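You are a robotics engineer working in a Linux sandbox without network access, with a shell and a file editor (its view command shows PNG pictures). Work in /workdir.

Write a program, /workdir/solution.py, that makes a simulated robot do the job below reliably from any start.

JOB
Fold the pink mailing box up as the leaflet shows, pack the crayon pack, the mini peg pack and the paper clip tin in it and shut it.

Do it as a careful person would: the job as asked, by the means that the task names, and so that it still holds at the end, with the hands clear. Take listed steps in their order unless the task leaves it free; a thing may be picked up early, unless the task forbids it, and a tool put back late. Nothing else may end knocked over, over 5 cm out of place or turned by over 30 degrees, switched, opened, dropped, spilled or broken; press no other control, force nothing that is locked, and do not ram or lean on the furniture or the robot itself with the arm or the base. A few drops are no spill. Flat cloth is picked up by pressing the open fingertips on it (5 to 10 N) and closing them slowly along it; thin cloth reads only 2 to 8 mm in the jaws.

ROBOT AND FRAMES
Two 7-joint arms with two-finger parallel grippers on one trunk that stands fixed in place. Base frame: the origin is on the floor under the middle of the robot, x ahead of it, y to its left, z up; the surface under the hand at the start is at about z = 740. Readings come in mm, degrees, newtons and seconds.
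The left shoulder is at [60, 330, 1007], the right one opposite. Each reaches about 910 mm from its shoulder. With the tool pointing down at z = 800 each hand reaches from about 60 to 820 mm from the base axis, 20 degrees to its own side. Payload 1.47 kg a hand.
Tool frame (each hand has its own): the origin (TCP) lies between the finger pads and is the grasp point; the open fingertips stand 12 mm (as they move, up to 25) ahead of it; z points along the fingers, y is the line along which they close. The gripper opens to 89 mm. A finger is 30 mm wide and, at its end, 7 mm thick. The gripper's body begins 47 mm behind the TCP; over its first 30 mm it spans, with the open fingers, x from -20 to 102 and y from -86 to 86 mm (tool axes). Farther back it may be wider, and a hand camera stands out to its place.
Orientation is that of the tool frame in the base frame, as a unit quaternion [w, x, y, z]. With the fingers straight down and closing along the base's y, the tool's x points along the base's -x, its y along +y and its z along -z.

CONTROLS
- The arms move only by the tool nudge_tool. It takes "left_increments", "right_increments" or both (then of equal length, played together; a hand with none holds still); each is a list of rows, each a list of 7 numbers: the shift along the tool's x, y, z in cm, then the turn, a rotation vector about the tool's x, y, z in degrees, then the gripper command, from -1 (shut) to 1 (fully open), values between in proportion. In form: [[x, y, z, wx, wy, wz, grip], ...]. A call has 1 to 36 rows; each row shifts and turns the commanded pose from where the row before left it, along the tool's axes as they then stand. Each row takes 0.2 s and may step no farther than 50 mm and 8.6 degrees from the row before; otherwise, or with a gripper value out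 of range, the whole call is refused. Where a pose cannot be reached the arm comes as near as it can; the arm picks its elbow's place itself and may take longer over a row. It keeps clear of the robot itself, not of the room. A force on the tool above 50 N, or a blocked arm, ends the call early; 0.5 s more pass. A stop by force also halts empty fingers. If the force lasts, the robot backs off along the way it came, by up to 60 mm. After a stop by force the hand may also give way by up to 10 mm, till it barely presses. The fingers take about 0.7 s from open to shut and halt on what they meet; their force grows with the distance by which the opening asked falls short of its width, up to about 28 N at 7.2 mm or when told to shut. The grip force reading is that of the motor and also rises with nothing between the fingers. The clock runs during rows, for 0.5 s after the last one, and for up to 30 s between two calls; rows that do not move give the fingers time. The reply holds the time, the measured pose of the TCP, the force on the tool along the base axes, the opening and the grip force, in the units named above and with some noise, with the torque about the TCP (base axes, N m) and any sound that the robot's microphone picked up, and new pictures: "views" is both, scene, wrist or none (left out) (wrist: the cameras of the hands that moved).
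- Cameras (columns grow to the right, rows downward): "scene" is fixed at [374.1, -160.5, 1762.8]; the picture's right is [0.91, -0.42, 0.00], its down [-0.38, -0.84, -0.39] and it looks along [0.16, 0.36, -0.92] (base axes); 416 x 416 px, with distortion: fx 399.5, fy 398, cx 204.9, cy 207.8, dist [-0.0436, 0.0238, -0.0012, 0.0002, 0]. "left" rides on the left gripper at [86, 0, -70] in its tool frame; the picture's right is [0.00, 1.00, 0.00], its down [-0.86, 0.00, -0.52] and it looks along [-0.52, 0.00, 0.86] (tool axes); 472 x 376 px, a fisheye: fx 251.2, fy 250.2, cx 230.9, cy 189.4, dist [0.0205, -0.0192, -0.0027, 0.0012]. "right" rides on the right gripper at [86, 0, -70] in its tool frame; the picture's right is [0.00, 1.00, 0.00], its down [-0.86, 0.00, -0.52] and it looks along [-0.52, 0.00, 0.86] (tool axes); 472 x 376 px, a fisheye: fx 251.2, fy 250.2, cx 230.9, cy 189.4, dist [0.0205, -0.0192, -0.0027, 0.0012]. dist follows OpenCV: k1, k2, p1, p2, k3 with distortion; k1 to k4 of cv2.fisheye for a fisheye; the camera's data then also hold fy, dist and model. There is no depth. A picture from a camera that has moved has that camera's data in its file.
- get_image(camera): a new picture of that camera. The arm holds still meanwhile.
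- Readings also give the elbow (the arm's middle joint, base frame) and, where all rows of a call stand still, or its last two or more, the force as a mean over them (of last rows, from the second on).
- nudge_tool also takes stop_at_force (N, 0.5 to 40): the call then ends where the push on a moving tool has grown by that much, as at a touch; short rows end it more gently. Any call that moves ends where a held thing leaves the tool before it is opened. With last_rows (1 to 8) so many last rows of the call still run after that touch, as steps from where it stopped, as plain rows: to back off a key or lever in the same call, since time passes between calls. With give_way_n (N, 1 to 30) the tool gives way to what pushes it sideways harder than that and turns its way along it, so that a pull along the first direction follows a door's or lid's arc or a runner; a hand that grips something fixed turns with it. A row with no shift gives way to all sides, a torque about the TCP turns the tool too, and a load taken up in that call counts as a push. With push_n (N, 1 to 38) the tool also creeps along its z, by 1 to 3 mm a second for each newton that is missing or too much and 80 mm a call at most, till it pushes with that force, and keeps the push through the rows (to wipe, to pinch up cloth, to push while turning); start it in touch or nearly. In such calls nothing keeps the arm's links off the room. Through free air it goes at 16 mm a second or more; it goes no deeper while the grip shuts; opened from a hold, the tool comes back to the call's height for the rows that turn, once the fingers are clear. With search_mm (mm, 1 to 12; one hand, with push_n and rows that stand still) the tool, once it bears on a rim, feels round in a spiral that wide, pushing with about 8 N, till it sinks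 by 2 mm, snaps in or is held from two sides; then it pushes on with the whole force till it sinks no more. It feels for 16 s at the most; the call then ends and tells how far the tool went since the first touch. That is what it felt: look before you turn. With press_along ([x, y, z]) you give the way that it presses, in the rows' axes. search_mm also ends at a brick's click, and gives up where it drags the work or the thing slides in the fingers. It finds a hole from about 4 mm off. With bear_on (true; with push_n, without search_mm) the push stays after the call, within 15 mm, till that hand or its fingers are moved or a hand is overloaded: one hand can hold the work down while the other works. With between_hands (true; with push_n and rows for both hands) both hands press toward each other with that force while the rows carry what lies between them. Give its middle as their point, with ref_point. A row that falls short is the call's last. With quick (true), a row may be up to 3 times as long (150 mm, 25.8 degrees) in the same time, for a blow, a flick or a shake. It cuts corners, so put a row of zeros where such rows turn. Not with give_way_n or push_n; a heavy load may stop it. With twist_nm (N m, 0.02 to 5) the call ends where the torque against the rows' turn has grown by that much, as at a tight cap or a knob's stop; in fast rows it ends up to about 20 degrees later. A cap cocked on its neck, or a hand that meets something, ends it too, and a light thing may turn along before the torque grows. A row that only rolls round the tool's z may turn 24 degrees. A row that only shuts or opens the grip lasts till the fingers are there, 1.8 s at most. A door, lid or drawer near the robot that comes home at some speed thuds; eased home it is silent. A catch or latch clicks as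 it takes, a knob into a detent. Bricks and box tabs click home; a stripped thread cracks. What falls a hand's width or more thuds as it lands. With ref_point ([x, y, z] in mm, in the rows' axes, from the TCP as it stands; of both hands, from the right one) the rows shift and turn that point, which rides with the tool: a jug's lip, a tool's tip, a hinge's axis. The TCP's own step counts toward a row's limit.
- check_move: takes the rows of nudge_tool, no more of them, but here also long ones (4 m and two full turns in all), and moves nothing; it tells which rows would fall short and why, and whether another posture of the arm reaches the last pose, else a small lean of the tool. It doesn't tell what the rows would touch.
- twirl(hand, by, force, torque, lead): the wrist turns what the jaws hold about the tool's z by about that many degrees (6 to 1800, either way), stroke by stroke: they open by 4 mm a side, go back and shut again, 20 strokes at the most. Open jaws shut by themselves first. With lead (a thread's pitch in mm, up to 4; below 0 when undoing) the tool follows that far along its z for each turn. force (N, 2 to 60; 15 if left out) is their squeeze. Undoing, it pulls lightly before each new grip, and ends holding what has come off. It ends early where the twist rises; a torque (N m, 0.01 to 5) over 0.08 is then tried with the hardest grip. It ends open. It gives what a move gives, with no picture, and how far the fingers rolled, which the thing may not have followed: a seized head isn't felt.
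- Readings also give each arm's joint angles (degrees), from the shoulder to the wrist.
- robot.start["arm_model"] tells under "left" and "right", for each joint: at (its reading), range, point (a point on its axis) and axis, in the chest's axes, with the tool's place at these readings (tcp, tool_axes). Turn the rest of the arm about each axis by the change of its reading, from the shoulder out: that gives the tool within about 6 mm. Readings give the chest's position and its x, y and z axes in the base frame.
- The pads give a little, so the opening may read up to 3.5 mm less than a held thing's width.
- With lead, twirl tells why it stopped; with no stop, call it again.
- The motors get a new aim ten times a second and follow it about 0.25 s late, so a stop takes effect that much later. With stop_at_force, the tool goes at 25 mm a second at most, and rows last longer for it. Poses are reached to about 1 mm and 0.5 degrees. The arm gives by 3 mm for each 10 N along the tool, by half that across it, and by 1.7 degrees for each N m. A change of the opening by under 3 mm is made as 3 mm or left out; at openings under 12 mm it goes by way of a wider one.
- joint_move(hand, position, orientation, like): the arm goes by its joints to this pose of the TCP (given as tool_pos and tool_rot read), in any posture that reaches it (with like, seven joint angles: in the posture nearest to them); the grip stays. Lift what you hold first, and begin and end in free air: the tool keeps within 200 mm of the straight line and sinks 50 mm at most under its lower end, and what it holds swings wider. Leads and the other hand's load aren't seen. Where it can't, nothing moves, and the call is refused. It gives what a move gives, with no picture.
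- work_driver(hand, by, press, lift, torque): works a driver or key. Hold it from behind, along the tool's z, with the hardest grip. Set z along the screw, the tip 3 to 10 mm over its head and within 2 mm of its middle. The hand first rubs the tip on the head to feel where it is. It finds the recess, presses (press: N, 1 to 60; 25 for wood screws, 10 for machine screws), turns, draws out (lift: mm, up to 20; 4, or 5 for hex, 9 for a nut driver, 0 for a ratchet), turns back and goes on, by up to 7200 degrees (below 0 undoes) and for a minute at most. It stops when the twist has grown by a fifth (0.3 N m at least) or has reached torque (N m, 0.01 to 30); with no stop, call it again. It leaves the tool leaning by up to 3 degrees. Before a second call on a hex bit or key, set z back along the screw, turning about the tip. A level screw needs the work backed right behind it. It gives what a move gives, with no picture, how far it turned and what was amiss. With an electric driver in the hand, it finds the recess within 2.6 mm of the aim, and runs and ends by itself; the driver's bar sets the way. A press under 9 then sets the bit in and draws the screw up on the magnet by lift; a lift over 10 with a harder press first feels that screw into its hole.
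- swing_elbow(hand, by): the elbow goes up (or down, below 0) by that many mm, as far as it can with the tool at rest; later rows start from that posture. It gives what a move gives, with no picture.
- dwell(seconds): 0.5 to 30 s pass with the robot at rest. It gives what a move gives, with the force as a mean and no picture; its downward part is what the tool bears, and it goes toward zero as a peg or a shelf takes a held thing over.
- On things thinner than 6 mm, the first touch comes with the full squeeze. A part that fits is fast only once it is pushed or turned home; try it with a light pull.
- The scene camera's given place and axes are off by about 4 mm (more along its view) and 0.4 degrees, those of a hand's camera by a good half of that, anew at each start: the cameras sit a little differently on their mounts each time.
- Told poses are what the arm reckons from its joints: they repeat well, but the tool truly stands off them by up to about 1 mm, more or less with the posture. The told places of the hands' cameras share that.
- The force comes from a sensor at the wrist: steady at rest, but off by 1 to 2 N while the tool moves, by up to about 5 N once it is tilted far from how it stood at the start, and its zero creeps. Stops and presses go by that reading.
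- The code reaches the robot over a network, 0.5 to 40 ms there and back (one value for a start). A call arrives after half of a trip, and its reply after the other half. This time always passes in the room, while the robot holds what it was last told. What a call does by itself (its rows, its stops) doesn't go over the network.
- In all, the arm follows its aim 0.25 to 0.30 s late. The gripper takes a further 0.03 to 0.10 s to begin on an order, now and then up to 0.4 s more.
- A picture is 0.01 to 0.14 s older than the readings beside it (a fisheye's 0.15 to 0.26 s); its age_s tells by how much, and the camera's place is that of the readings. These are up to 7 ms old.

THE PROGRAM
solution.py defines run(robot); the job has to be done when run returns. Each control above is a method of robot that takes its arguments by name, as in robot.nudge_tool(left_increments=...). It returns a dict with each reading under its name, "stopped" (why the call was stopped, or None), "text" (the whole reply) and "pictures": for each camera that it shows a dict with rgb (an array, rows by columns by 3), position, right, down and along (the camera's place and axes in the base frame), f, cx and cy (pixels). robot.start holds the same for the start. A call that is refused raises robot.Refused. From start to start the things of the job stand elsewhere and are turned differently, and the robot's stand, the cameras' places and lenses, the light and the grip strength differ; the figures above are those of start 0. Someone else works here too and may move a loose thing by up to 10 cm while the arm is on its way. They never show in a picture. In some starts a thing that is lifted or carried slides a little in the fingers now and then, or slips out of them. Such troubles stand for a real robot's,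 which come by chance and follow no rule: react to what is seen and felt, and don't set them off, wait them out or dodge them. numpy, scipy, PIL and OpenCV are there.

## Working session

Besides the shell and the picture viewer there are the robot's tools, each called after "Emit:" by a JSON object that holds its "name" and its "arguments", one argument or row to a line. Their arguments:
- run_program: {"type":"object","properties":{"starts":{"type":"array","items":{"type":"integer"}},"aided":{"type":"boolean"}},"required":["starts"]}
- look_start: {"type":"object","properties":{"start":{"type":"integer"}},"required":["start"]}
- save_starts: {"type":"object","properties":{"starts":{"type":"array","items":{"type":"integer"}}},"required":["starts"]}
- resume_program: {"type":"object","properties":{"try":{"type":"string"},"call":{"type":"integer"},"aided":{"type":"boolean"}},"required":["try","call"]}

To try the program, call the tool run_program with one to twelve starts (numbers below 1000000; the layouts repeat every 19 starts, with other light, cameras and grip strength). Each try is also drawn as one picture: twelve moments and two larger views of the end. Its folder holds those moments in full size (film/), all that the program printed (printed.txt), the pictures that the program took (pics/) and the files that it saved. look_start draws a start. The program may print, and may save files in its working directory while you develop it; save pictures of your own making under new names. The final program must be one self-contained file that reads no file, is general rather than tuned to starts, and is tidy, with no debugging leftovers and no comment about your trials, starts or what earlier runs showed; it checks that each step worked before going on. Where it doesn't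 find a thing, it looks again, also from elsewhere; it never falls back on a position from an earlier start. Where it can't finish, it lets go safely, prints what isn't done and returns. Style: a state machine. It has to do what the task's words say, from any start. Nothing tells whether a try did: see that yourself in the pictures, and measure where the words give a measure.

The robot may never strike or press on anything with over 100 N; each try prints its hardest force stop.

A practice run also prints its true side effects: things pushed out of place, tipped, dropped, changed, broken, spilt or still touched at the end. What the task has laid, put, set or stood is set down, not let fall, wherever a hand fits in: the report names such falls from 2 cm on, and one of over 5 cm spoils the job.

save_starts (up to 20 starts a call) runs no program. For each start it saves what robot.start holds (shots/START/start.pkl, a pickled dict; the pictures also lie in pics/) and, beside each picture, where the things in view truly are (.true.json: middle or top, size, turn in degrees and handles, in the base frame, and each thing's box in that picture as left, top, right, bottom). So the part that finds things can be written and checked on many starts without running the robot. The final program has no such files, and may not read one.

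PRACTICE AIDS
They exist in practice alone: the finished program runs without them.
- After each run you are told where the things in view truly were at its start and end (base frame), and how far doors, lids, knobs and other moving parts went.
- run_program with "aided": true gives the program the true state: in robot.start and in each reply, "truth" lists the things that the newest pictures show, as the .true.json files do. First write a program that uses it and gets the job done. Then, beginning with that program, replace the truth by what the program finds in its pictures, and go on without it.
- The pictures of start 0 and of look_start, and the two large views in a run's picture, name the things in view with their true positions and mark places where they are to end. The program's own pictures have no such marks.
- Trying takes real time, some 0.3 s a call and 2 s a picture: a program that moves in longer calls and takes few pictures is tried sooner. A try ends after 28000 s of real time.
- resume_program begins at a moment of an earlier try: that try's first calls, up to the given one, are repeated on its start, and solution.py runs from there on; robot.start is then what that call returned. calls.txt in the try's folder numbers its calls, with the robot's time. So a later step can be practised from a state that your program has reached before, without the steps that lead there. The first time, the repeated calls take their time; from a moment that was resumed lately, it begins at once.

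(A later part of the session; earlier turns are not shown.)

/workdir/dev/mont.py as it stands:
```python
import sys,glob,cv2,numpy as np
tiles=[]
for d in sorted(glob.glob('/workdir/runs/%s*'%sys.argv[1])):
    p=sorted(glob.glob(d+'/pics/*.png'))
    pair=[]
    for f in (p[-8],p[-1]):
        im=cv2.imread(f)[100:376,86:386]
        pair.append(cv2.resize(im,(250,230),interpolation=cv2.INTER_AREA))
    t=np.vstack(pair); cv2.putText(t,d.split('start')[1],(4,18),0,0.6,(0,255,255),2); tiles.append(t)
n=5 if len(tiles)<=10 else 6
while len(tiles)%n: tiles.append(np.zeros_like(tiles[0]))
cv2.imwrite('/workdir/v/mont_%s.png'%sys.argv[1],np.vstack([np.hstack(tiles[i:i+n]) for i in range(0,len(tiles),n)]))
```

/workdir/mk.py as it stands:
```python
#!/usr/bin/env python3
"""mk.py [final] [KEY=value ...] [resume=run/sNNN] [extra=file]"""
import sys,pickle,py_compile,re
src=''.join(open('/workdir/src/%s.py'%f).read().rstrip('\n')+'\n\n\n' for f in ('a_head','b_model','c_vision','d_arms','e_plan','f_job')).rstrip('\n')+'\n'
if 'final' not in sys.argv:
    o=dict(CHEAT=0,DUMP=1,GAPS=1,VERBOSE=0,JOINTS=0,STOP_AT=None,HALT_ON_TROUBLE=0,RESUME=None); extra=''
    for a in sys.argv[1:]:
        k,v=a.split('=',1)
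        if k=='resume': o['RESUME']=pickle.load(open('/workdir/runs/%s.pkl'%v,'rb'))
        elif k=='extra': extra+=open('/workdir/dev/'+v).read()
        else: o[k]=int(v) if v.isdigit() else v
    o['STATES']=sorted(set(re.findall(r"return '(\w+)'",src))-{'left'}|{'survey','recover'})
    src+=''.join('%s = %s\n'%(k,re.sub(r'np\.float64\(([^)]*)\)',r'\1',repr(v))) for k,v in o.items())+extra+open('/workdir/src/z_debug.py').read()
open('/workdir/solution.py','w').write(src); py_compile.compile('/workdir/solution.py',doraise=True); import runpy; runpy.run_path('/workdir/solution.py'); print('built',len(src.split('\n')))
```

Emit:
{"name": "resume_program", "arguments": {
  "try": "091_start115",
  "call": 359,
  "aided": true
}}

```text
start 115: the program ran to its end; ended at 814 s after 45 calls; force stops 0; side effects: none; picture: runs/096_start115/film.png
truly, at the start (base frame, mm): pink mailing box middle [503.0, 45.0, 741.0], turned 84.0 degrees; crayon pack middle [651.0, -227.0, 748.0], turned 111.0 degrees; pink mailing box inside top [501.0, 45.0, 743.0], turned 84.0 degrees; mini peg pack middle [633.0, 335.0, 748.0], turned -12.0 degrees; paper clip tin middle [834.0, -315.0, 748.0], turned -79.0 degrees; pink mailing box right side middle [515.0, 157.0, 741.0], turned to -0.0 degrees (shut 90.0, open 0.0); pink mailing box right back ear middle [423.0, 167.0, 741.0], turned to 0.0 degrees (shut 90.0, open 0.0); pink mailing box right front ear middle [607.0, 147.0, 741.0], turned to -0.0 degrees (shut 90.0, open 0.0); pink mailing box right lid wing middle [331.0, 166.0, 741.0], turned to 0.0 degrees (shut 90.0, open 0.0); pink mailing box back wall middle [410.0, 55.0, 741.0], turned to -0.0 degrees (shut 90.0, open 0.0); pink mailing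 box front wall middle [596.0, 35.0, 741.0], turned to -0.0 degrees (shut 90.0, open 0.0); pink mailing box wall top middle [625.0, 32.0, 741.0], turned to -0.0 degrees (shut 90.0, open 0.0); pink mailing box lid middle [323.0, 64.0, 741.0], turned to -0.0 degrees (shut 90.0, open 0.0); pink mailing box inner wall middle [655.0, 28.0, 741.0], turned to -0.0 degrees (shut 90.0, open 0.0); pink mailing box left side middle [491.0, -68.0, 741.0], turned to -0.0 degrees (shut 90.0, open 0.0); pink mailing box left back ear middle [399.0, -58.0, 741.0], turned to 0.0 degrees (shut 90.0, open 0.0)
truly, at the end (base frame, mm): pink mailing box middle [476.0, -43.0, 741.0], turned -2.0 degrees; pink mailing box right lid wing middle [557.0, -42.0, 774.0], turned to 92.4 degrees (shut 90.0, open 0.0); pink mailing box lid middle [476.0, -36.0, 794.0], turned to 93.0 degrees (shut 90.0, open 0.0); pink mailing box wall top middle [473.0, -107.0, 794.0], turned to 91.1 degrees (shut 90.0, open 0.0); pink mailing box right side middle [562.0, -46.0, 768.0], turned to 90.0 degrees (shut 90.0, open 0.0); pink mailing box right front ear middle [531.0, -109.0, 768.0], turned to 89.6 degrees (shut 90.0, open 0.0); pink mailing box lid flap middle [474.0, -99.0, 771.0], turned to 86.0 degrees (shut 90.0, open 0.0); pink mailing box inner wall middle [474.0, -103.0, 768.0], turned to 88.8 degrees (shut 90.0, open 0.0); pink mailing box front wall middle [473.0, -110.0, 768.0], turned to 89.5 degrees (shut 90.0, open 0.0); pink mailing box right back ear middle [535.0, 18.0, 768.0], turned to 89.5 degrees (shut 90.0, open 0.0); pink mailing box back wall middle [478.0, 25.0, 768.0], turned to 87.7 degrees (shut 90.0, open 0.0); pink mailing box left lid wing middle [395.0, -36.0, 774.0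], turned to 92.2 degrees (shut 90.0, open 0.0); pink mailing box left side middle [390.0, -40.0, 768.0], turned to 90.6 degrees (shut 90.0, open 0.0); box leaflet middle [817.0, 74.0, 873.0], turned -82.0 degrees
truly, parts that move: pink mailing box right side turns from 90 (shut) to 0 (open) degrees: -0 at the start, -0 to 90.1 on the way, 90 at the end; pink mailing box right back ear turns from 90 (shut) to 0 (open) degrees: 0 at the start, 0 to 90 on the way, 89.5 at the end; pink mailing box right front ear turns from 90 (shut) to 0 (open) degrees: -0 at the start, -0 to 90 on the way, 89.6 at the end; pink mailing box right lid wing turns from 90 (shut) to 0 (open) degrees: 0 at the start, 0 to 93.4 on the way, 92.4 at the end; pink mailing box back wall turns from 90 (shut) to 0 (open) degrees: -0 at the start, -0 to 90.5 on the way, 87.7 at the end; pink mailing box front wall turns from 90 (shut) to 0 (open) degrees: -0 at the start, -0 to 90.4 on the way, 89.5 at the end; pink mailing box wall top turns from 90 (shut) to 0 (open) degrees: -0 at the start, -0 to 92.2 on the way, 91.1 at the end; pink mailing box lid turns from 90 (shut) to 0 (open) degrees: -0 at the start, -0 to 93 on the way, 93 at the end
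0 BW 90 L 55.5 F 44 edge [ 79.5 115.7] fing 53.2 l [-60.6  77. ] Fl 3.1 est 0.0
r BW 90 L 55.3 F 38 edge [ 79.7 120.2] fing 53.2 l [-61.2  76.8] Fl 3.4 est -0.1
r BW 90 L 56.0 F 38 edge [ 80.5 118.4] fing 123.2 l [-60.9  76.5] Fl 2.3 est 0.1
l BW 90 L 61.8 F 38 edge [ 86.2 103.3] fing 123.0 l [-60.2  70.2] Fl 3.1 est 0.1
r BW 90 L 62.2 F 38 edge [ 86.5 102.2] fing 119.2 l [-60.9  69.8] Fl 2.3 est 0.1
r BW 90 L 62.2 F 38 edge [ 86.5 102.2] fing 132.3 l [-60.9  69.7] Fl 2.3 est 4.3
l BW 90 L 64.7 F 38 edge [88.4 95.5] fing 132.1 l [-60.9  67.3] Fl 2.7 est 4.1
r BW 90 L 64.6 F 38 edge [88.2 96.1] fing 91.9 l [-61.2  67.2] Fl 2.3 est 4.1
r BW 88 L 64.3 F 86 edge [63.7 73.1] fing 65.4 l [-61.9  69.1] Fl 6.2 est 4.1
r BW 88 L 64.4 F 94 edge [57.2 71.4] fing 58.8 l [-62.   69.7] Fl 7.0 est 4.1
l BW 88 L 76.7 F 96 edge [56.3 42.7] fing 57.5 l [-61.1  58.8] Fl 4.2 est 4.1
r BW 88 L 76.7 F 96 edge [56.3 42.7] fing 61.6 l [-61.1  58.8] Fl 4.2 est 4.1
l BW 87 L 82.1 F 94 edge [56.  34.1] fing 61.5 l [-61.2  55.3] Fl 4.0 est 4.1
r BW 87 L 82.2 F 94 edge [55.9 33.9] fing 97.6 l [-61.2  55.2] Fl 4.1 est 4.1
press
l BW 87 L 87.1 F 91 edge [55.7 22.2] fing 97.6 l [-60.   50.9] Fl 3.1 est 4.1
l BW 88 L 91.6 F 88 edge [55.7 12. ] fing 97.6 l [-60.7  46.5] Fl 3.3 est 4.1
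l BW 88 L 93.0 F 86 edge [55.9  8.6] fing 97.9 l [-62.9  57.2] Fl 0.4 est 4.3
l BW 88 L 93.0 F 86 edge [55.9  8.6] fing 97.9 l [-83.6 127.2] Fl 0.4 est 4.3
finish
```

```bash
cd /workdir && cp -r src dev/old/src_097 && ./mk.py final && awk 'length>120' solution.py | wc -l && grep -cE "open\(|pickle|truth|Dev\b|debug" solution.py; cp solution.py dev/old/final_097.py; sed -n '/def over_lid/,/def lower_lid/p;/def tuck_flap/,/def finish/p' solution.py | head -62
```

```text
built 1778
0
0
    def over_lid(self, gape):
        """The pose in which the back hand's finger on the lid leaves this gape.

        It lies straight over or under the present one, since the box would follow a sideways move.
        """
        position, rot, width = self.arms.aim[BACK_HAND]
        x, _, z = self.box.local(position + rot @ vec(0, width / 2, tip(width))) - LID_HINGE
        return position + ((CARD / 2 + x * sin(gape)) / cos(gape) - z) * EZ, rot

    def lower_lid(self):
    def tuck_flap(self):
        """Bends the flap in over the front wall while the other hand lowers the lid."""
        arms, gape = self.arms, 26
        crease = LID_HINGE + LID * vec(cos(gape), 0, sin(gape))

        def tucking(angle, off=0):
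            edge = crease + FLAP * vec(cos(angle), 0, -sin(angle)) + CARD / 2 * vec(sin(angle), 0, cos(angle))
            return self.box.pose((edge[0] + off, 0, max(59, edge[2] - 9)), downward(0), (-15, 0, tip(40)))

        self.unload(FRONT_HAND, 24)
        arms.shift(FRONT_HAND, self.box.axes @ vec(70, 0, 10))
        arms.move(BACK_HAND, [self.over_lid(30), self.over_lid(gape)], step=6)
        self.inspect(FRONT_HAND, 135, searches=(12, 6, 3))
        arms.move(FRONT_HAND, [(*tucking(10, 40), 40)])
        for depth in (53, 49, 45):
            arms.move(BACK_HAND, [self.over_lid(gape)], step=3)
            tucked = np.degrees(np.arccos((depth - CARD / 2 - crease[0]) / FLAP))
            if depth == 53:
                arms.move(FRONT_HAND, [tucking(10, 12), tucking(10)], step=20)
                arms.move(FRONT_HAND, [tucking(angle) for angle in steps(10, tucked - 8, 8)], step=5)
            arms.move(FRONT_HAND, [tucking(tucked), STILL], step=5)
            arms.move(BACK_HAND, [self.over_lid(angle) for angle in (22, 18, 14)] + [STILL], step=3)
            if arms.force(BACK_HAND)[2] < 9:
                arms.shift(FRONT_HAND, self.box.axes @ vec(4, 0, 0), step=2)
                arms.move(BACK_HAND, [self.over_lid(9), STILL], step=3)
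                arms.shift(FRONT_HAND, self.box.axes @ vec(36, 0, 3), step=10)
                return 'press_lid'
        raise Trouble('the flap does not go in behind the front wall')

    def press_lid(self):
        arms = self.arms
        arms.move(BACK_HAND, [self.over_lid(3)], step=3)
        arms.shift(BACK_HAND, -4 * EZ, step=2, stop_at_force=15)
        arms.wait(8)
        arms.shift(BACK_HAND, self.box.axes @ vec(-2, 0, 12), step=2)
        arms.shift(BACK_HAND, self.box.axes @ vec(-20, 0, 70), step=10)
        self.angles.update(dict.fromkeys(family('back wall') + [ear(-1, 1), ear(-1, -1)], 90))
        from_front, from_side = self.look_round()
        above_rim = self.box.world(grid(np.arange(-55, 51, 5), [-78], RIM + 13))
        if (from_side.read(from_side.colour(pink), above_rim) > 0.15).mean() > 0.15:
            raise Trouble('the lid stays ajar')
        if find_label(from_front, self.things[0], self.box.origin, 90)[0] > THING_SEEN:
            raise Trouble('the lid has sprung open')
        return 'finish'

    def finish(self):
```

Emit:
{"name": "run_program", "arguments": {
  "starts": [129,130,131,132,133,134,135,136,137]
}}

```text
start 129: the program ran to its end; ended at 898 s after 418 calls; force stops 0; side effects: none; picture: runs/097_start129/film.png
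truly, at the start (base frame, mm): pink mailing box middle [594.0, 40.0, 741.0], turned 84.0 degrees; crayon pack middle [647.0, -191.0, 748.0], turned 109.0 degrees; pink mailing box inside top [592.0, 41.0, 743.0], turned 84.0 degrees; mini peg pack middle [557.0, 456.0, 748.0], turned -173.0 degrees; paper clip tin middle [742.0, -158.0, 748.0], turned -10.0 degrees; pink mailing box right back ear middle [514.0, 163.0, 741.0], turned to 0.0 degrees (shut 90.0, open 0.0); pink mailing box right side middle [606.0, 153.0, 741.0], turned to -0.0 degrees (shut 90.0, open 0.0); pink mailing box left back ear middle [490.0, -62.0, 741.0], turned to 0.0 degrees (shut 90.0, open 0.0); pink mailing box left lid wing middle [400.0, -40.0, 741.0], turned to 0.0 degrees (shut 90.0, open 0.0); pink mailing box right lid wing middle [422.0, 162.0, 741.0], turned to 0.0 degrees (shut 90.0, open 0.0); pink mailing box right front ear middle [698.0, 143.0, 741.0], turned to -0.0 degrees (shut 90.0, open 0.0); pink mailing box left side middle [582.0, -72.0, 741.0], turned to -0.0 degrees (shut 90.0, open 0.0); pink mailing box back wall middle [501.0, 51.0, 741.0], turned to -0.0 degrees (shut 90.0, open 0.0); pink mailing box lid middle [414.0, 60.0, 741.0], turned to -0.0 degrees (shut 90.0, open 0.0); pink mailing box left front ear middle [674.0, -82.0, 741.0], turned to -0.0 degrees (shut 90.0, open 0.0); pink mailing box lid flap middle [331.0, 69.0, 741.0], turned to 0.0 degrees (shut 90.0, open 0.0)
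truly, at the end (base frame, mm): pink mailing box middle [480.0, -44.0, 741.0], turned 0.0 degrees; pink mailing box wall top middle [480.0, -108.0, 795.0], turned to 90.1 degrees (shut 90.0, open 0.0); pink mailing box front wall middle [480.0, -111.0, 768.0], turned to 89.5 degrees (shut 90.0, open 0.0); pink mailing box inner wall middle [480.0, -104.0, 768.0], turned to 89.1 degrees (shut 90.0, open 0.0); pink mailing box lid flap middle [480.0, -100.0, 772.0], turned to 87.0 degrees (shut 90.0, open 0.0); pink mailing box right front ear middle [537.0, -108.0, 768.0], turned to 89.6 degrees (shut 90.0, open 0.0); pink mailing box lid middle [480.0, -37.0, 794.0], turned to 92.7 degrees (shut 90.0, open 0.0); pink mailing box left side middle [394.0, -44.0, 768.0], turned to 90.8 degrees (shut 90.0, open 0.0); pink mailing box back wall middle [480.0, 23.0, 768.0], turned to 87.6 degrees (shut 90.0, open 0.0); pink mailing box right lid wing middle [561.0, -40.0, 775.0], turned to 92.8 degrees (shut 90.0, open 0.0); pink mailing box right side middle [567.0, -44.0, 768.0], turned to 89.3 degrees (shut 90.0, open 0.0); pink mailing box right back ear middle [537.0, 19.0, 768.0], turned to 89.5 degrees (shut 90.0, open 0.0)
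truly, parts that move: pink mailing box right back ear turns from 90 (shut) to 0 (open) degrees: 0 at the start, -2.6 to 168 on the way, 89.5 at the end; pink mailing box right side turns from 90 (shut) to 0 (open) degrees: -0 at the start, -0 to 135.8 on the way, 89.3 at the end; pink mailing box left back ear turns from 90 (shut) to 0 (open) degrees: 0 at the start, -3.5 to 158.4 on the way, 89.5 at the end; pink mailing box left lid wing turns from 90 (shut) to 0 (open) degrees: 0 at the start, 0 to 159.9 on the way, 93.2 at the end; pink mailing box right lid wing turns from 90 (shut) to 0 (open) degrees: 0 at the start, 0 to 159.7 on the way, 92.8 at the end; pink mailing box right front ear turns from 90 (shut) to 0 (open) degrees: -0 at the start, -2.6 to 147.6 on the way, 89.6 at the end; pink mailing box left side turns from 90 (shut) to 0 (open) degrees: -0 at the start, -0 to 136.3 on the way, 90.8 at the end; pink mailing box back wall turns from 90 (shut) to 0 (open) degrees: -0 at the start, -1.5 to 90.6 on the way, 87.6 at the end
Could not fold the wings and the flap: the box is not where it was.
The box is folded, packed and shut.

start 130: the program ran to its end; ended at 860 s after 392 calls; force stops 0; side effects: none; picture: runs/097_start130/film.png
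truly, at the start (base frame, mm): pink mailing box middle [497.0, 69.0, 741.0], turned 37.0 degrees; crayon pack middle [590.0, -201.0, 748.0], turned 91.0 degrees; pink mailing box inside top [496.0, 71.0, 743.0], turned 37.0 degrees; mini peg pack middle [682.0, 274.0, 748.0], turned -118.0 degrees; paper clip tin middle [675.0, -126.0, 748.0], turned -38.0 degrees; pink mailing box back wall middle [442.0, 144.0, 741.0], turned to -0.0 degrees (shut 90.0, open 0.0); pink mailing box lid middle [389.0, 215.0, 741.0], turned to -0.0 degrees (shut 90.0, open 0.0); pink mailing box right back ear middle [533.0, 211.0, 741.0], turned to 0.0 degrees (shut 90.0, open 0.0); pink mailing box left back ear middle [351.0, 76.0, 741.0], turned to 0.0 degrees (shut 90.0, open 0.0); pink mailing box right lid wing middle [469.0, 278.0, 741.0], turned to 0.0 degrees (shut 90.0, open 0.0); pink mailing box left lid wing middle [306.0, 157.0, 741.0], turned to 0.0 degrees (shut 90.0, open 0.0); pink mailing box right side middle [588.0, 137.0, 741.0], turned to -0.0 degrees (shut 90.0, open 0.0); pink mailing box left side middle [406.0, 2.0, 741.0], turned to -0.0 degrees (shut 90.0, open 0.0); pink mailing box lid flap middle [339.0, 282.0, 741.0], turned to 0.0 degrees (shut 90.0, open 0.0); pink mailing box left front ear middle [461.0, -72.0, 741.0], turned to -0.0 degrees (shut 90.0, open 0.0); pink mailing box front wall middle [553.0, -6.0, 741.0], turned to -0.0 degrees (shut 90.0, open 0.0)
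truly, at the end (base frame, mm): pink mailing box middle [475.0, -45.0, 741.0], turned -1.0 degrees; pink mailing box wall top middle [474.0, -109.0, 794.0], turned to 91.2 degrees (shut 90.0, open 0.0); pink mailing box front wall middle [474.0, -112.0, 768.0], turned to 89.5 degrees (shut 90.0, open 0.0); pink mailing box inner wall middle [474.0, -105.0, 768.0], turned to 88.2 degrees (shut 90.0, open 0.0); pink mailing box lid flap middle [474.0, -101.0, 771.0], turned to 86.6 degrees (shut 90.0, open 0.0); pink mailing box right front ear middle [531.0, -110.0, 768.0], turned to 89.6 degrees (shut 90.0, open 0.0); pink mailing box lid middle [475.0, -38.0, 794.0], turned to 93.0 degrees (shut 90.0, open 0.0); pink mailing box left lid wing middle [394.0, -39.0, 774.0], turned to 92.6 degrees (shut 90.0, open 0.0); pink mailing box left side middle [389.0, -43.0, 768.0], turned to 90.4 degrees (shut 90.0, open 0.0); pink mailing box back wall middle [477.0, 22.0, 768.0], turned to 87.7 degrees (shut 90.0, open 0.0); pink mailing box right lid wing middle [556.0, -43.0, 774.0], turned to 93.5 degrees (shut 90.0, open 0.0); pink mailing box right side middle [562.0, -47.0, 768.0], turned to 89.4 degrees (shut 90.0, open 0.0); pink mailing box right back ear middle [534.0, 17.0, 768.0], turned to 89.5 degrees (shut 90.0, open 0.0)
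truly, parts that move: pink mailing box back wall turns from 90 (shut) to 0 (open) degrees: -0 at the start, -1.4 to 90.5 on the way, 87.7 at the end; pink mailing box lid turns from 90 (shut) to 0 (open) degrees: -0 at the start, -0.3 to 93 on the way, 93 at the end; pink mailing box right back ear turns from 90 (shut) to 0 (open) degrees: 0 at the start, -2.3 to 162.2 on the way, 89.5 at the end; pink mailing box left back ear turns from 90 (shut) to 0 (open) degrees: 0 at the start, -4.2 to 157.1 on the way, 89.5 at the end; pink mailing box right lid wing turns from 90 (shut) to 0 (open) degrees: 0 at the start, 0 to 160.6 on the way, 93.5 at the end; pink mailing box left lid wing turns from 90 (shut) to 0 (open) degrees: 0 at the start, 0 to 158.8 on the way, 92.6 at the end; pink mailing box right side turns from 90 (shut) to 0 (open) degrees: -0 at the start, -0 to 135.5 on the way, 89.4 at the end; pink mailing box left side turns from 90 (shut) to 0 (open) degrees: -0 at the start, -0 to 136.7 on the way, 90.4 at the end
The box is folded, packed and shut.

start 131: the program ran to its end; ended at 864 s after 406 calls; force stops 0; side effects: none; picture: runs/097_start131/film.png
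truly, at the start (base frame, mm): pink mailing box middle [595.0, 8.0, 741.0], turned 4.0 degrees; crayon pack middle [551.0, -288.0, 748.0], turned -48.0 degrees; pink mailing box inside top [595.0, 10.0, 743.0], turned 4.0 degrees; mini peg pack middle [603.0, 374.0, 748.0], turned -173.0 degrees; paper clip tin middle [866.0, -221.0, 748.0], turned 48.0 degrees; pink mailing box left lid wing middle [481.0, 185.0, 741.0], turned to 0.0 degrees (shut 90.0, open 0.0); pink mailing box left back ear middle [476.0, 93.0, 741.0], turned to 0.0 degrees (shut 90.0, open 0.0); pink mailing box left side middle [482.0, 0.0, 741.0], turned to -0.0 degrees (shut 90.0, open 0.0); pink mailing box lid middle [582.0, 189.0, 741.0], turned to -0.0 degrees (shut 90.0, open 0.0); pink mailing box back wall middle [589.0, 101.0, 741.0], turned to -0.0 degrees (shut 90.0, open 0.0); pink mailing box lid flap middle [577.0, 272.0, 741.0], turned to 0.0 degrees (shut 90.0, open 0.0); pink mailing box left front ear middle [489.0, -92.0, 741.0], turned to -0.0 degrees (shut 90.0, open 0.0); pink mailing box right lid wing middle [684.0, 199.0, 741.0], turned to 0.0 degrees (shut 90.0, open 0.0); pink mailing box right back ear middle [701.0, 108.0, 741.0], turned to 0.0 degrees (shut 90.0, open 0.0); pink mailing box inner wall middle [606.0, -144.0, 741.0], turned to -0.0 degrees (shut 90.0, open 0.0); pink mailing box wall top middle [604.0, -115.0, 741.0], turned to -0.0 degrees (shut 90.0, open 0.0)
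truly, at the end (base frame, mm): pink mailing box middle [479.0, -43.0, 741.0], turned -1.0 degrees; pink mailing box wall top middle [478.0, -106.0, 794.0], turned to 91.5 degrees (shut 90.0, open 0.0); pink mailing box front wall middle [478.0, -110.0, 768.0], turned to 89.5 degrees (shut 90.0, open 0.0); pink mailing box lid flap middle [478.0, -98.0, 775.0], turned to 88.1 degrees (shut 90.0, open 0.0); pink mailing box inner wall middle [478.0, -103.0, 768.0], turned to 87.7 degrees (shut 90.0, open 0.0); pink mailing box lid middle [479.0, -36.0, 796.0], turned to 91.5 degrees (shut 90.0, open 0.0); pink mailing box left lid wing middle [398.0, -37.0, 776.0], turned to 91.5 degrees (shut 90.0, open 0.0); pink mailing box left side middle [393.0, -41.0, 768.0], turned to 90.8 degrees (shut 90.0, open 0.0); pink mailing box back wall middle [481.0, 25.0, 768.0], turned to 87.5 degrees (shut 90.0, open 0.0); pink mailing box right lid wing middle [560.0, -41.0, 776.0], turned to 93.4 degrees (shut 90.0, open 0.0); pink mailing box right side middle [565.0, -45.0, 768.0], turned to 90.9 degrees (shut 90.0, open 0.0); pink mailing box right back ear middle [537.0, 19.0, 768.0], turned to 89.5 degrees (shut 90.0, open 0.0)
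truly, parts that move: pink mailing box left lid wing turns from 90 (shut) to 0 (open) degrees: 0 at the start, 0 to 157.2 on the way, 91.5 at the end; pink mailing box left back ear turns from 90 (shut) to 0 (open) degrees: 0 at the start, -2.5 to 157.1 on the way, 89.5 at the end; pink mailing box left side turns from 90 (shut) to 0 (open) degrees: -0 at the start, -0 to 135.7 on the way, 90.8 at the end; pink mailing box lid turns from 90 (shut) to 0 (open) degrees: -0 at the start, -0.1 to 91.5 on the way, 91.5 at the end; pink mailing box back wall turns from 90 (shut) to 0 (open) degrees: -0 at the start, -0.7 to 90.5 on the way, 87.5 at the end; pink mailing box lid flap turns from 90 (shut) to 0 (open) degrees: 0 at the start, 0 to 103.6 on the way, 88.1 at the end; pink mailing box left front ear turns from 90 (shut) to 0 (open) degrees: -0 at the start, -2.6 to 148.6 on the way, 89.6 at the end; pink mailing box right lid wing turns from 90 (shut) to 0 (open) degrees: 0 at the start, 0 to 161.3 on the way, 93.4 at the end
The box is folded, packed and shut.

start 132: the program ran to its end; ended at 851 s after 401 calls; force stops 0; side effects: none; picture: runs/097_start132/film.png
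truly, at the start (base frame, mm): pink mailing box middle [606.0, 52.0, 741.0], turned 12.0 degrees; crayon pack middle [566.0, -215.0, 748.0], turned -56.0 degrees; pink mailing box inside top [606.0, 54.0, 743.0], turned 12.0 degrees; mini peg pack middle [466.0, 426.0, 748.0], turned -162.0 degrees; paper clip tin middle [442.0, -239.0, 748.0], turned -152.0 degrees; pink mailing box left lid wing middle [468.0, 211.0, 741.0], turned to 0.0 degrees (shut 90.0, open 0.0); pink mailing box lid middle [569.0, 229.0, 741.0], turned to -0.0 degrees (shut 90.0, open 0.0); pink mailing box lid flap middle [551.0, 311.0, 741.0], turned to 0.0 degrees (shut 90.0, open 0.0); pink mailing box left back ear middle [476.0, 119.0, 741.0], turned to 0.0 degrees (shut 90.0, open 0.0); pink mailing box back wall middle [587.0, 143.0, 741.0], turned to -0.0 degrees (shut 90.0, open 0.0); pink mailing box left front ear middle [515.0, -62.0, 741.0], turned to -0.0 degrees (shut 90.0, open 0.0); pink mailing box right lid wing middle [667.0, 253.0, 741.0], turned to 0.0 degrees (shut 90.0, open 0.0); pink mailing box left side middle [495.0, 28.0, 741.0], turned to -0.0 degrees (shut 90.0, open 0.0); pink mailing box right back ear middle [698.0, 166.0, 741.0], turned to 0.0 degrees (shut 90.0, open 0.0); pink mailing box inner wall middle [638.0, -97.0, 741.0], turned to -0.0 degrees (shut 90.0, open 0.0); pink mailing box wall top middle [632.0, -69.0, 741.0], turned to -0.0 degrees (shut 90.0, open 0.0)
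truly, at the end (base frame, mm): pink mailing box middle [478.0, -44.0, 741.0], turned -2.0 degrees; pink mailing box wall top middle [476.0, -107.0, 795.0], turned to 89.9 degrees (shut 90.0, open 0.0); pink mailing box front wall middle [475.0, -110.0, 768.0], turned to 89.5 degrees (shut 90.0, open 0.0); pink mailing box inner wall middle [476.0, -103.0, 768.0], turned to 89.4 degrees (shut 90.0, open 0.0); pink mailing box lid flap middle [476.0, -99.0, 771.0], turned to 86.8 degrees (shut 90.0, open 0.0); pink mailing box lid middle [478.0, -36.0, 794.0], turned to 92.8 degrees (shut 90.0, open 0.0); pink mailing box left lid wing middle [397.0, -36.0, 774.0], turned to 91.0 degrees (shut 90.0, open 0.0); pink mailing box left side middle [391.0, -40.0, 768.0], turned to 89.4 degrees (shut 90.0, open 0.0); pink mailing box back wall middle [481.0, 24.0, 768.0], turned to 87.6 degrees (shut 90.0, open 0.0); pink mailing box right lid wing middle [559.0, -42.0, 774.0], turned to 92.3 degrees (shut 90.0, open 0.0); pink mailing box right side middle [564.0, -47.0, 768.0], turned to 90.8 degrees (shut 90.0, open 0.0); pink mailing box right back ear middle [537.0, 18.0, 768.0], turned to 89.5 degrees (shut 90.0, open 0.0)
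truly, parts that move: pink mailing box left lid wing turns from 90 (shut) to 0 (open) degrees: 0 at the start, 0 to 156.4 on the way, 91 at the end; pink mailing box lid turns from 90 (shut) to 0 (open) degrees: -0 at the start, -0.3 to 92.8 on the way, 92.8 at the end; pink mailing box lid flap turns from 90 (shut) to 0 (open) degrees: 0 at the start, 0 to 101.1 on the way, 86.8 at the end; pink mailing box left back ear turns from 90 (shut) to 0 (open) degrees: 0 at the start, -2 to 157.9 on the way, 89.5 at the end; pink mailing box back wall turns from 90 (shut) to 0 (open) degrees: -0 at the start, -1.4 to 90.5 on the way, 87.6 at the end; pink mailing box left front ear turns from 90 (shut) to 0 (open) degrees: -0 at the start, -2 to 146.4 on the way, 89.6 at the end; pink mailing box right lid wing turns from 90 (shut) to 0 (open) degrees: 0 at the start, 0 to 158.5 on the way, 92.3 at the end; pink mailing box left side turns from 90 (shut) to 0 (open) degrees: -0 at the start, -0 to 135.4 on the way, 89.4 at the end
The box is folded, packed and shut.

start 133: the program ran to its end; ended at 968 s after 454 calls; force stops 0; side effects: none; picture: runs/097_start133/film.png
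truly, at the start (base frame, mm): pink mailing box middle [472.0, 255.0, 741.0], turned 63.0 degrees; crayon pack middle [613.0, -31.0, 748.0], turned -136.0 degrees; pink mailing box inside top [471.0, 256.0, 743.0], turned 63.0 degrees; mini peg pack middle [613.0, 440.0, 748.0], turned -38.0 degrees; paper clip tin middle [534.0, -144.0, 748.0], turned -92.0 degrees; pink mailing box right back ear middle [441.0, 398.0, 741.0], turned to 0.0 degrees (shut 90.0, open 0.0); pink mailing box right lid wing middle [353.0, 429.0, 741.0], turned to 0.0 degrees (shut 90.0, open 0.0); pink mailing box right side middle [523.0, 356.0, 741.0], turned to -0.0 degrees (shut 90.0, open 0.0); pink mailing box back wall middle [389.0, 297.0, 741.0], turned to -0.0 degrees (shut 90.0, open 0.0); pink mailing box lid middle [310.0, 337.0, 741.0], turned to -0.0 degrees (shut 90.0, open 0.0); pink mailing box left front ear middle [504.0, 113.0, 741.0], turned to -0.0 degrees (shut 90.0, open 0.0); pink mailing box right front ear middle [606.0, 314.0, 741.0], turned to -0.0 degrees (shut 90.0, open 0.0); pink mailing box left side middle [421.0, 154.0, 741.0], turned to -0.0 degrees (shut 90.0, open 0.0); pink mailing box lid flap middle [236.0, 374.0, 741.0], turned to 0.0 degrees (shut 90.0, open 0.0); pink mailing box front wall middle [556.0, 213.0, 741.0], turned to -0.0 degrees (shut 90.0, open 0.0); pink mailing box left back ear middle [339.0, 196.0, 741.0], turned to 0.0 degrees (shut 90.0, open 0.0)
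truly, at the end (base frame, mm): pink mailing box middle [479.0, -46.0, 741.0], turned -2.0 degrees; pink mailing box wall top middle [477.0, -110.0, 794.0], turned to 91.1 degrees (shut 90.0, open 0.0); pink mailing box front wall middle [477.0, -113.0, 768.0], turned to 89.5 degrees (shut 90.0, open 0.0); pink mailing box inner wall middle [477.0, -106.0, 768.0], turned to 88.1 degrees (shut 90.0, open 0.0); pink mailing box lid flap middle [477.0, -101.0, 773.0], turned to 87.4 degrees (shut 90.0, open 0.0); pink mailing box right front ear middle [534.0, -111.0, 768.0], turned to 89.6 degrees (shut 90.0, open 0.0); pink mailing box lid middle [479.0, -39.0, 795.0], turned to 92.3 degrees (shut 90.0, open 0.0); pink mailing box left side middle [392.0, -43.0, 768.0], turned to 89.4 degrees (shut 90.0, open 0.0); pink mailing box right lid wing middle [560.0, -44.0, 775.0], turned to 91.8 degrees (shut 90.0, open 0.0); pink mailing box right side middle [565.0, -49.0, 768.0], turned to 89.4 degrees (shut 90.0, open 0.0); pink mailing box back wall middle [481.0, 22.0, 768.0], turned to 87.6 degrees (shut 90.0, open 0.0); pink mailing box right back ear middle [538.0, 16.0, 768.0], turned to 89.5 degrees (shut 90.0, open 0.0)
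truly, parts that move: pink mailing box right back ear turns from 90 (shut) to 0 (open) degrees: 0 at the start, -1.4 to 157.6 on the way, 89.5 at the end; pink mailing box right lid wing turns from 90 (shut) to 0 (open) degrees: 0 at the start, 0 to 157.4 on the way, 91.8 at the end; pink mailing box right side turns from 90 (shut) to 0 (open) degrees: -0 at the start, -0 to 135 on the way, 89.4 at the end; pink mailing box back wall turns from 90 (shut) to 0 (open) degrees: -0 at the start, -1.2 to 90.5 on the way, 87.6 at the end; pink mailing box lid turns from 90 (shut) to 0 (open) degrees: -0 at the start, -0.2 to 92.3 on the way, 92.3 at the end; pink mailing box left front ear turns from 90 (shut) to 0 (open) degrees: -0 at the start, -3.5 to 146.8 on the way, 89.6 at the end; pink mailing box right front ear turns from 90 (shut) to 0 (open) degrees: -0 at the start, -1.4 to 149.2 on the way, 89.6 at the end; pink mailing box left side turns from 90 (shut) to 0 (open) degrees: -0 at the start, -0 to 136.3 on the way, 89.4 at the end
Could not pack the things: the mini peg pack is not in the fingers.
The box is folded, packed and shut.

start 134: the program ran to its end; ended at 835 s after 387 calls; force stops 0; side effects: none; picture: runs/097_start134/film.png
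truly, at the start (base frame, mm): pink mailing box middle [503.0, 45.0, 741.0], turned 84.0 degrees; crayon pack middle [651.0, -227.0, 748.0], turned 111.0 degrees; pink mailing box inside top [501.0, 45.0, 743.0], turned 84.0 degrees; mini peg pack middle [633.0, 335.0, 748.0], turned -12.0 degrees; paper clip tin middle [834.0, -315.0, 748.0], turned -79.0 degrees; pink mailing box left side middle [491.0, -68.0, 741.0], turned to -0.0 degrees (shut 90.0, open 0.0); pink mailing box left back ear middle [399.0, -58.0, 741.0], turned to 0.0 degrees (shut 90.0, open 0.0); pink mailing box right back ear middle [423.0, 167.0, 741.0], turned to 0.0 degrees (shut 90.0, open 0.0); pink mailing box left front ear middle [583.0, -77.0, 741.0], turned to -0.0 degrees (shut 90.0, open 0.0); pink mailing box right side middle [515.0, 157.0, 741.0], turned to -0.0 degrees (shut 90.0, open 0.0); pink mailing box left lid wing middle [309.0, -36.0, 741.0], turned to 0.0 degrees (shut 90.0, open 0.0); pink mailing box right lid wing middle [331.0, 166.0, 741.0], turned to 0.0 degrees (shut 90.0, open 0.0); pink mailing box back wall middle [410.0, 55.0, 741.0], turned to -0.0 degrees (shut 90.0, open 0.0); pink mailing box lid middle [323.0, 64.0, 741.0], turned to -0.0 degrees (shut 90.0, open 0.0); pink mailing box right front ear middle [607.0, 147.0, 741.0], turned to -0.0 degrees (shut 90.0, open 0.0); pink mailing box front wall middle [596.0, 35.0, 741.0], turned to -0.0 degrees (shut 90.0, open 0.0)
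truly, at the end (base frame, mm): pink mailing box middle [477.0, -43.0, 741.0], turned -1.0 degrees; pink mailing box wall top middle [475.0, -107.0, 795.0], turned to 89.6 degrees (shut 90.0, open 0.0); pink mailing box front wall middle [475.0, -110.0, 768.0], turned to 89.5 degrees (shut 90.0, open 0.0); pink mailing box inner wall middle [475.0, -103.0, 768.0], turned to 89.7 degrees (shut 90.0, open 0.0); pink mailing box lid flap middle [476.0, -99.0, 770.0], turned to 86.3 degrees (shut 90.0, open 0.0); pink mailing box lid middle [477.0, -36.0, 793.0], turned to 93.4 degrees (shut 90.0, open 0.0); pink mailing box left side middle [390.0, -41.0, 768.0], turned to 89.5 degrees (shut 90.0, open 0.0); pink mailing box left lid wing middle [396.0, -37.0, 774.0], turned to 92.3 degrees (shut 90.0, open 0.0); pink mailing box back wall middle [478.0, 24.0, 768.0], turned to 87.7 degrees (shut 90.0, open 0.0); pink mailing box right lid wing middle [558.0, -41.0, 774.0], turned to 93.4 degrees (shut 90.0, open 0.0); pink mailing box right side middle [563.0, -45.0, 768.0], turned to 90.8 degrees (shut 90.0, open 0.0); pink mailing box right back ear middle [535.0, 19.0, 768.0], turned to 89.5 degrees (shut 90.0, open 0.0)
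truly, parts that move: pink mailing box left side turns from 90 (shut) to 0 (open) degrees: -0 at the start, -0 to 136.8 on the way, 89.5 at the end; pink mailing box left back ear turns from 90 (shut) to 0 (open) degrees: 0 at the start, -4.5 to 157.4 on the way, 89.5 at the end; pink mailing box right back ear turns from 90 (shut) to 0 (open) degrees: 0 at the start, -2.4 to 155.7 on the way, 89.5 at the end; pink mailing box left front ear turns from 90 (shut) to 0 (open) degrees: -0 at the start, -4.6 to 148.2 on the way, 89.6 at the end; pink mailing box right side turns from 90 (shut) to 0 (open) degrees: -0 at the start, -0 to 135.6 on the way, 90.8 at the end; pink mailing box left lid wing turns from 90 (shut) to 0 (open) degrees: 0 at the start, 0 to 158.2 on the way, 92.3 at the end; pink mailing box right lid wing turns from 90 (shut) to 0 (open) degrees: 0 at the start, 0 to 160.2 on the way, 93.4 at the end; pink mailing box back wall turns from 90 (shut) to 0 (open) degrees: -0 at the start, -1.5 to 90.5 on the way, 87.7 at the end
The box is folded, packed and shut.

start 135: the program ran to its end; ended at 870 s after 411 calls; force stops 0; side effects: none; picture: runs/097_start135/film.png
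truly, at the start (base frame, mm): pink mailing box middle [573.0, 132.0, 741.0], turned 7.0 degrees; crayon pack middle [728.0, -230.0, 748.0], turned -30.0 degrees; pink mailing box inside top [573.0, 134.0, 743.0], turned 7.0 degrees; mini peg pack middle [802.0, 112.0, 748.0], turned 176.0 degrees; paper clip tin middle [769.0, -43.0, 748.0], turned 158.0 degrees; pink mailing box left back ear middle [449.0, 210.0, 741.0], turned to 0.0 degrees (shut 90.0, open 0.0); pink mailing box left lid wing middle [449.0, 303.0, 741.0], turned to 0.0 degrees (shut 90.0, open 0.0); pink mailing box back wall middle [561.0, 225.0, 741.0], turned to -0.0 degrees (shut 90.0, open 0.0); pink mailing box lid middle [550.0, 312.0, 741.0], turned to -0.0 degrees (shut 90.0, open 0.0); pink mailing box left front ear middle [472.0, 26.0, 741.0], turned to -0.0 degrees (shut 90.0, open 0.0); pink mailing box left side middle [461.0, 118.0, 741.0], turned to -0.0 degrees (shut 90.0, open 0.0); pink mailing box inner wall middle [592.0, -19.0, 741.0], turned to -0.0 degrees (shut 90.0, open 0.0); pink mailing box wall top middle [588.0, 10.0, 741.0], turned to -0.0 degrees (shut 90.0, open 0.0); pink mailing box lid flap middle [540.0, 395.0, 741.0], turned to 0.0 degrees (shut 90.0, open 0.0); pink mailing box front wall middle [584.0, 40.0, 741.0], turned to -0.0 degrees (shut 90.0, open 0.0); pink mailing box right lid wing middle [651.0, 328.0, 741.0], turned to 0.0 degrees (shut 90.0, open 0.0)
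truly, at the end (base frame, mm): pink mailing box middle [479.0, -42.0, 741.0], turned -3.0 degrees; pink mailing box wall top middle [475.0, -106.0, 795.0], turned to 88.4 degrees (shut 90.0, open 0.0); pink mailing box front wall middle [475.0, -109.0, 768.0], turned to 89.5 degrees (shut 90.0, open 0.0); pink mailing box lid flap middle [476.0, -97.0, 775.0], turned to 88.1 degrees (shut 90.0, open 0.0); pink mailing box inner wall middle [476.0, -102.0, 769.0], turned to 90.8 degrees (shut 90.0, open 0.0); pink mailing box right front ear middle [533.0, -108.0, 768.0], turned to 89.6 degrees (shut 90.0, open 0.0); pink mailing box lid middle [479.0, -35.0, 796.0], turned to 91.5 degrees (shut 90.0, open 0.0); pink mailing box left lid wing middle [397.0, -34.0, 776.0], turned to 90.3 degrees (shut 90.0, open 0.0); pink mailing box left side middle [392.0, -38.0, 768.0], turned to 89.2 degrees (shut 90.0, open 0.0); pink mailing box back wall middle [482.0, 25.0, 768.0], turned to 87.5 degrees (shut 90.0, open 0.0); pink mailing box right lid wing middle [560.0, -42.0, 776.0], turned to 92.7 degrees (shut 90.0, open 0.0); pink mailing box right side middle [565.0, -47.0, 768.0], turned to 89.2 degrees (shut 90.0, open 0.0); pink mailing box right back ear middle [539.0, 18.0, 768.0], turned to 89.4 degrees (shut 90.0, open 0.0)
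truly, parts that move: pink mailing box left back ear turns from 90 (shut) to 0 (open) degrees: 0 at the start, -4.7 to 157.7 on the way, 89.4 at the end; pink mailing box left lid wing turns from 90 (shut) to 0 (open) degrees: 0 at the start, 0 to 155.4 on the way, 90.3 at the end; pink mailing box back wall turns from 90 (shut) to 0 (open) degrees: -0 at the start, -1.1 to 90.5 on the way, 87.5 at the end; pink mailing box lid turns from 90 (shut) to 0 (open) degrees: -0 at the start, -0.2 to 91.5 on the way, 91.5 at the end; pink mailing box left front ear turns from 90 (shut) to 0 (open) degrees: -0 at the start, -4.8 to 149.5 on the way, 89.6 at the end; pink mailing box left side turns from 90 (shut) to 0 (open) degrees: -0 at the start, -0 to 136.9 on the way, 89.2 at the end; pink mailing box inner wall turns from 90 (shut) to 0 (open) degrees: -0 at the start, -0 to 139.4 on the way, 90.8 at the end; pink mailing box wall top turns from 90 (shut) to 0 (open) degrees: -0 at the start, -0 to 89.8 on the way, 88.4 at the end
Could not pack the things: the right hand meets nothing.
The box is folded, packed and shut.

start 136: the program ran to its end; ended at 833 s after 389 calls; force stops 0; side effects: none; picture: runs/097_start136/film.png
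truly, at the start (base frame, mm): pink mailing box middle [575.0, -142.0, 741.0], turned 92.0 degrees; crayon pack middle [505.0, -380.0, 748.0], turned -167.0 degrees; pink mailing box inside top [573.0, -142.0, 743.0], turned 92.0 degrees; mini peg pack middle [512.0, 80.0, 748.0], turned 168.0 degrees; paper clip tin middle [637.0, -360.0, 748.0], turned 62.0 degrees; pink mailing box right back ear middle [478.0, -33.0, 741.0], turned to 0.0 degrees (shut 90.0, open 0.0); pink mailing box right lid wing middle [387.0, -48.0, 741.0], turned to 0.0 degrees (shut 90.0, open 0.0); pink mailing box right side middle [571.0, -29.0, 741.0], turned to -0.0 degrees (shut 90.0, open 0.0); pink mailing box back wall middle [482.0, -146.0, 741.0], turned to -0.0 degrees (shut 90.0, open 0.0); pink mailing box lid middle [394.0, -149.0, 741.0], turned to -0.0 degrees (shut 90.0, open 0.0); pink mailing box right front ear middle [663.0, -26.0, 741.0], turned to -0.0 degrees (shut 90.0, open 0.0); pink mailing box left lid wing middle [394.0, -251.0, 741.0], turned to 0.0 degrees (shut 90.0, open 0.0); pink mailing box left back ear middle [486.0, -259.0, 741.0], turned to 0.0 degrees (shut 90.0, open 0.0); pink mailing box lid flap middle [310.0, -152.0, 741.0], turned to 0.0 degrees (shut 90.0, open 0.0); pink mailing box left side middle [579.0, -255.0, 741.0], turned to -0.0 degrees (shut 90.0, open 0.0); pink mailing box front wall middle [668.0, -139.0, 741.0], turned to -0.0 degrees (shut 90.0, open 0.0)
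truly, at the end (base frame, mm): pink mailing box middle [479.0, -42.0, 741.0], turned 1.0 degrees; pink mailing box wall top middle [480.0, -106.0, 795.0], turned to 89.8 degrees (shut 90.0, open 0.0); pink mailing box front wall middle [480.0, -109.0, 768.0], turned to 89.5 degrees (shut 90.0, open 0.0); pink mailing box lid flap middle [480.0, -97.0, 777.0], turned to 88.9 degrees (shut 90.0, open 0.0); pink mailing box inner wall middle [480.0, -102.0, 768.0], turned to 89.4 degrees (shut 90.0, open 0.0); pink mailing box right front ear middle [537.0, -104.0, 768.0], turned to 89.6 degrees (shut 90.0, open 0.0); pink mailing box lid middle [479.0, -35.0, 797.0], turned to 90.5 degrees (shut 90.0, open 0.0); pink mailing box left side middle [393.0, -44.0, 768.0], turned to 90.7 degrees (shut 90.0, open 0.0); pink mailing box back wall middle [478.0, 26.0, 768.0], turned to 87.5 degrees (shut 90.0, open 0.0); pink mailing box right lid wing middle [560.0, -37.0, 777.0], turned to 93.0 degrees (shut 90.0, open 0.0); pink mailing box right side middle [566.0, -41.0, 768.0], turned to 89.3 degrees (shut 90.0, open 0.0); pink mailing box right back ear middle [535.0, 22.0, 768.0], turned to 89.4 degrees (shut 90.0, open 0.0)
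truly, parts that move: pink mailing box right back ear turns from 90 (shut) to 0 (open) degrees: 0 at the start, -3.2 to 156.7 on the way, 89.4 at the end; pink mailing box right lid wing turns from 90 (shut) to 0 (open) degrees: 0 at the start, 0 to 159.6 on the way, 93 at the end; pink mailing box right side turns from 90 (shut) to 0 (open) degrees: -0 at the start, -0 to 136.1 on the way, 89.3 at the end; pink mailing box back wall turns from 90 (shut) to 0 (open) degrees: -0 at the start, -1.3 to 90.5 on the way, 87.5 at the end; pink mailing box lid turns from 90 (shut) to 0 (open) degrees: -0 at the start, -0.3 to 90.5 on the way, 90.5 at the end; pink mailing box right front ear turns from 90 (shut) to 0 (open) degrees: -0 at the start, -3.2 to 147.3 on the way, 89.6 at the end; pink mailing box left lid wing turns from 90 (shut) to 0 (open) degrees: 0 at the start, 0 to 160 on the way, 93.4 at the end; pink mailing box left back ear turns from 90 (shut) to 0 (open) degrees: 0 at the start, -3.9 to 158.6 on the way, 89.5 at the end
The box is folded, packed and shut.

start 137: the program ran to its end; ended at 834 s after 397 calls; force stops 0; side effects: none; picture: runs/097_start137/film.png
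truly, at the start (base frame, mm): pink mailing box middle [529.0, 113.0, 741.0], turned 58.0 degrees; crayon pack middle [619.0, -254.0, 748.0], turned -44.0 degrees; pink mailing box inside top [527.0, 114.0, 743.0], turned 58.0 degrees; mini peg pack middle [781.0, 269.0, 748.0], turned -28.0 degrees; paper clip tin middle [505.0, -256.0, 748.0], turned 33.0 degrees; pink mailing box right back ear middle [509.0, 258.0, 741.0], turned to 0.0 degrees (shut 90.0, open 0.0); pink mailing box right lid wing middle [425.0, 296.0, 741.0], turned to 0.0 degrees (shut 90.0, open 0.0); pink mailing box back wall middle [449.0, 162.0, 741.0], turned to -0.0 degrees (shut 90.0, open 0.0); pink mailing box lid middle [374.0, 208.0, 741.0], turned to -0.0 degrees (shut 90.0, open 0.0); pink mailing box right side middle [588.0, 209.0, 741.0], turned to -0.0 degrees (shut 90.0, open 0.0); pink mailing box lid flap middle [303.0, 251.0, 741.0], turned to 0.0 degrees (shut 90.0, open 0.0); pink mailing box left lid wing middle [318.0, 123.0, 741.0], turned to 0.0 degrees (shut 90.0, open 0.0); pink mailing box left back ear middle [391.0, 65.0, 741.0], turned to 0.0 degrees (shut 90.0, open 0.0); pink mailing box right front ear middle [667.0, 161.0, 741.0], turned to -0.0 degrees (shut 90.0, open 0.0); pink mailing box front wall middle [608.0, 64.0, 741.0], turned to -0.0 degrees (shut 90.0, open 0.0); pink mailing box left side middle [469.0, 16.0, 741.0], turned to -0.0 degrees (shut 90.0, open 0.0)
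truly, at the end (base frame, mm): pink mailing box middle [478.0, -42.0, 741.0], turned -1.0 degrees; pink mailing box wall top middle [476.0, -105.0, 794.0], turned to 91.0 degrees (shut 90.0, open 0.0); pink mailing box front wall middle [476.0, -109.0, 768.0], turned to 89.5 degrees (shut 90.0, open 0.0); pink mailing box inner wall middle [476.0, -102.0, 768.0], turned to 88.4 degrees (shut 90.0, open 0.0); pink mailing box lid flap middle [476.0, -97.0, 772.0], turned to 86.9 degrees (shut 90.0, open 0.0); pink mailing box right front ear middle [533.0, -107.0, 768.0], turned to 89.6 degrees (shut 90.0, open 0.0); pink mailing box lid middle [478.0, -35.0, 794.0], turned to 92.7 degrees (shut 90.0, open 0.0); pink mailing box left side middle [391.0, -40.0, 768.0], turned to 89.4 degrees (shut 90.0, open 0.0); pink mailing box back wall middle [479.0, 26.0, 768.0], turned to 87.6 degrees (shut 90.0, open 0.0); pink mailing box right lid wing middle [558.0, -40.0, 774.0], turned to 93.7 degrees (shut 90.0, open 0.0); pink mailing box right side middle [564.0, -44.0, 768.0], turned to 90.4 degrees (shut 90.0, open 0.0); pink mailing box right back ear middle [536.0, 20.0, 768.0], turned to 89.5 degrees (shut 90.0, open 0.0)
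truly, parts that move: pink mailing box right back ear turns from 90 (shut) to 0 (open) degrees: 0 at the start, -0.7 to 158 on the way, 89.5 at the end; pink mailing box right lid wing turns from 90 (shut) to 0 (open) degrees: 0 at the start, 0 to 160.9 on the way, 93.7 at the end; pink mailing box back wall turns from 90 (shut) to 0 (open) degrees: -0 at the start, -1.3 to 90.5 on the way, 87.6 at the end; pink mailing box lid turns from 90 (shut) to 0 (open) degrees: -0 at the start, -0.2 to 92.7 on the way, 92.7 at the end; pink mailing box right side turns from 90 (shut) to 0 (open) degrees: -0 at the start, -0 to 134.6 on the way, 90.4 at the end; pink mailing box lid flap turns from 90 (shut) to 0 (open) degrees: 0 at the start, 0 to 97.9 on the way, 86.9 at the end; pink mailing box left lid wing turns from 90 (shut) to 0 (open) degrees: 0 at the start, 0 to 160.7 on the way, 93.5 at the end; pink mailing box left back ear turns from 90 (shut) to 0 (open) degrees: 0 at the start, -1.2 to 156.3 on the way, 89.5 at the end
The box is folded, packed and shut.
```

```bash
cd /workdir && cmp solution.py dev/old/final_097.py && echo same && python3 dev/mont.py 097 && ls runs | tail -12
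```

```text
same
094_start115
095_start115
096_start115
097_start129
097_start130
097_start131
097_start132
097_start133
097_start134
097_start135
097_start136
097_start137
```

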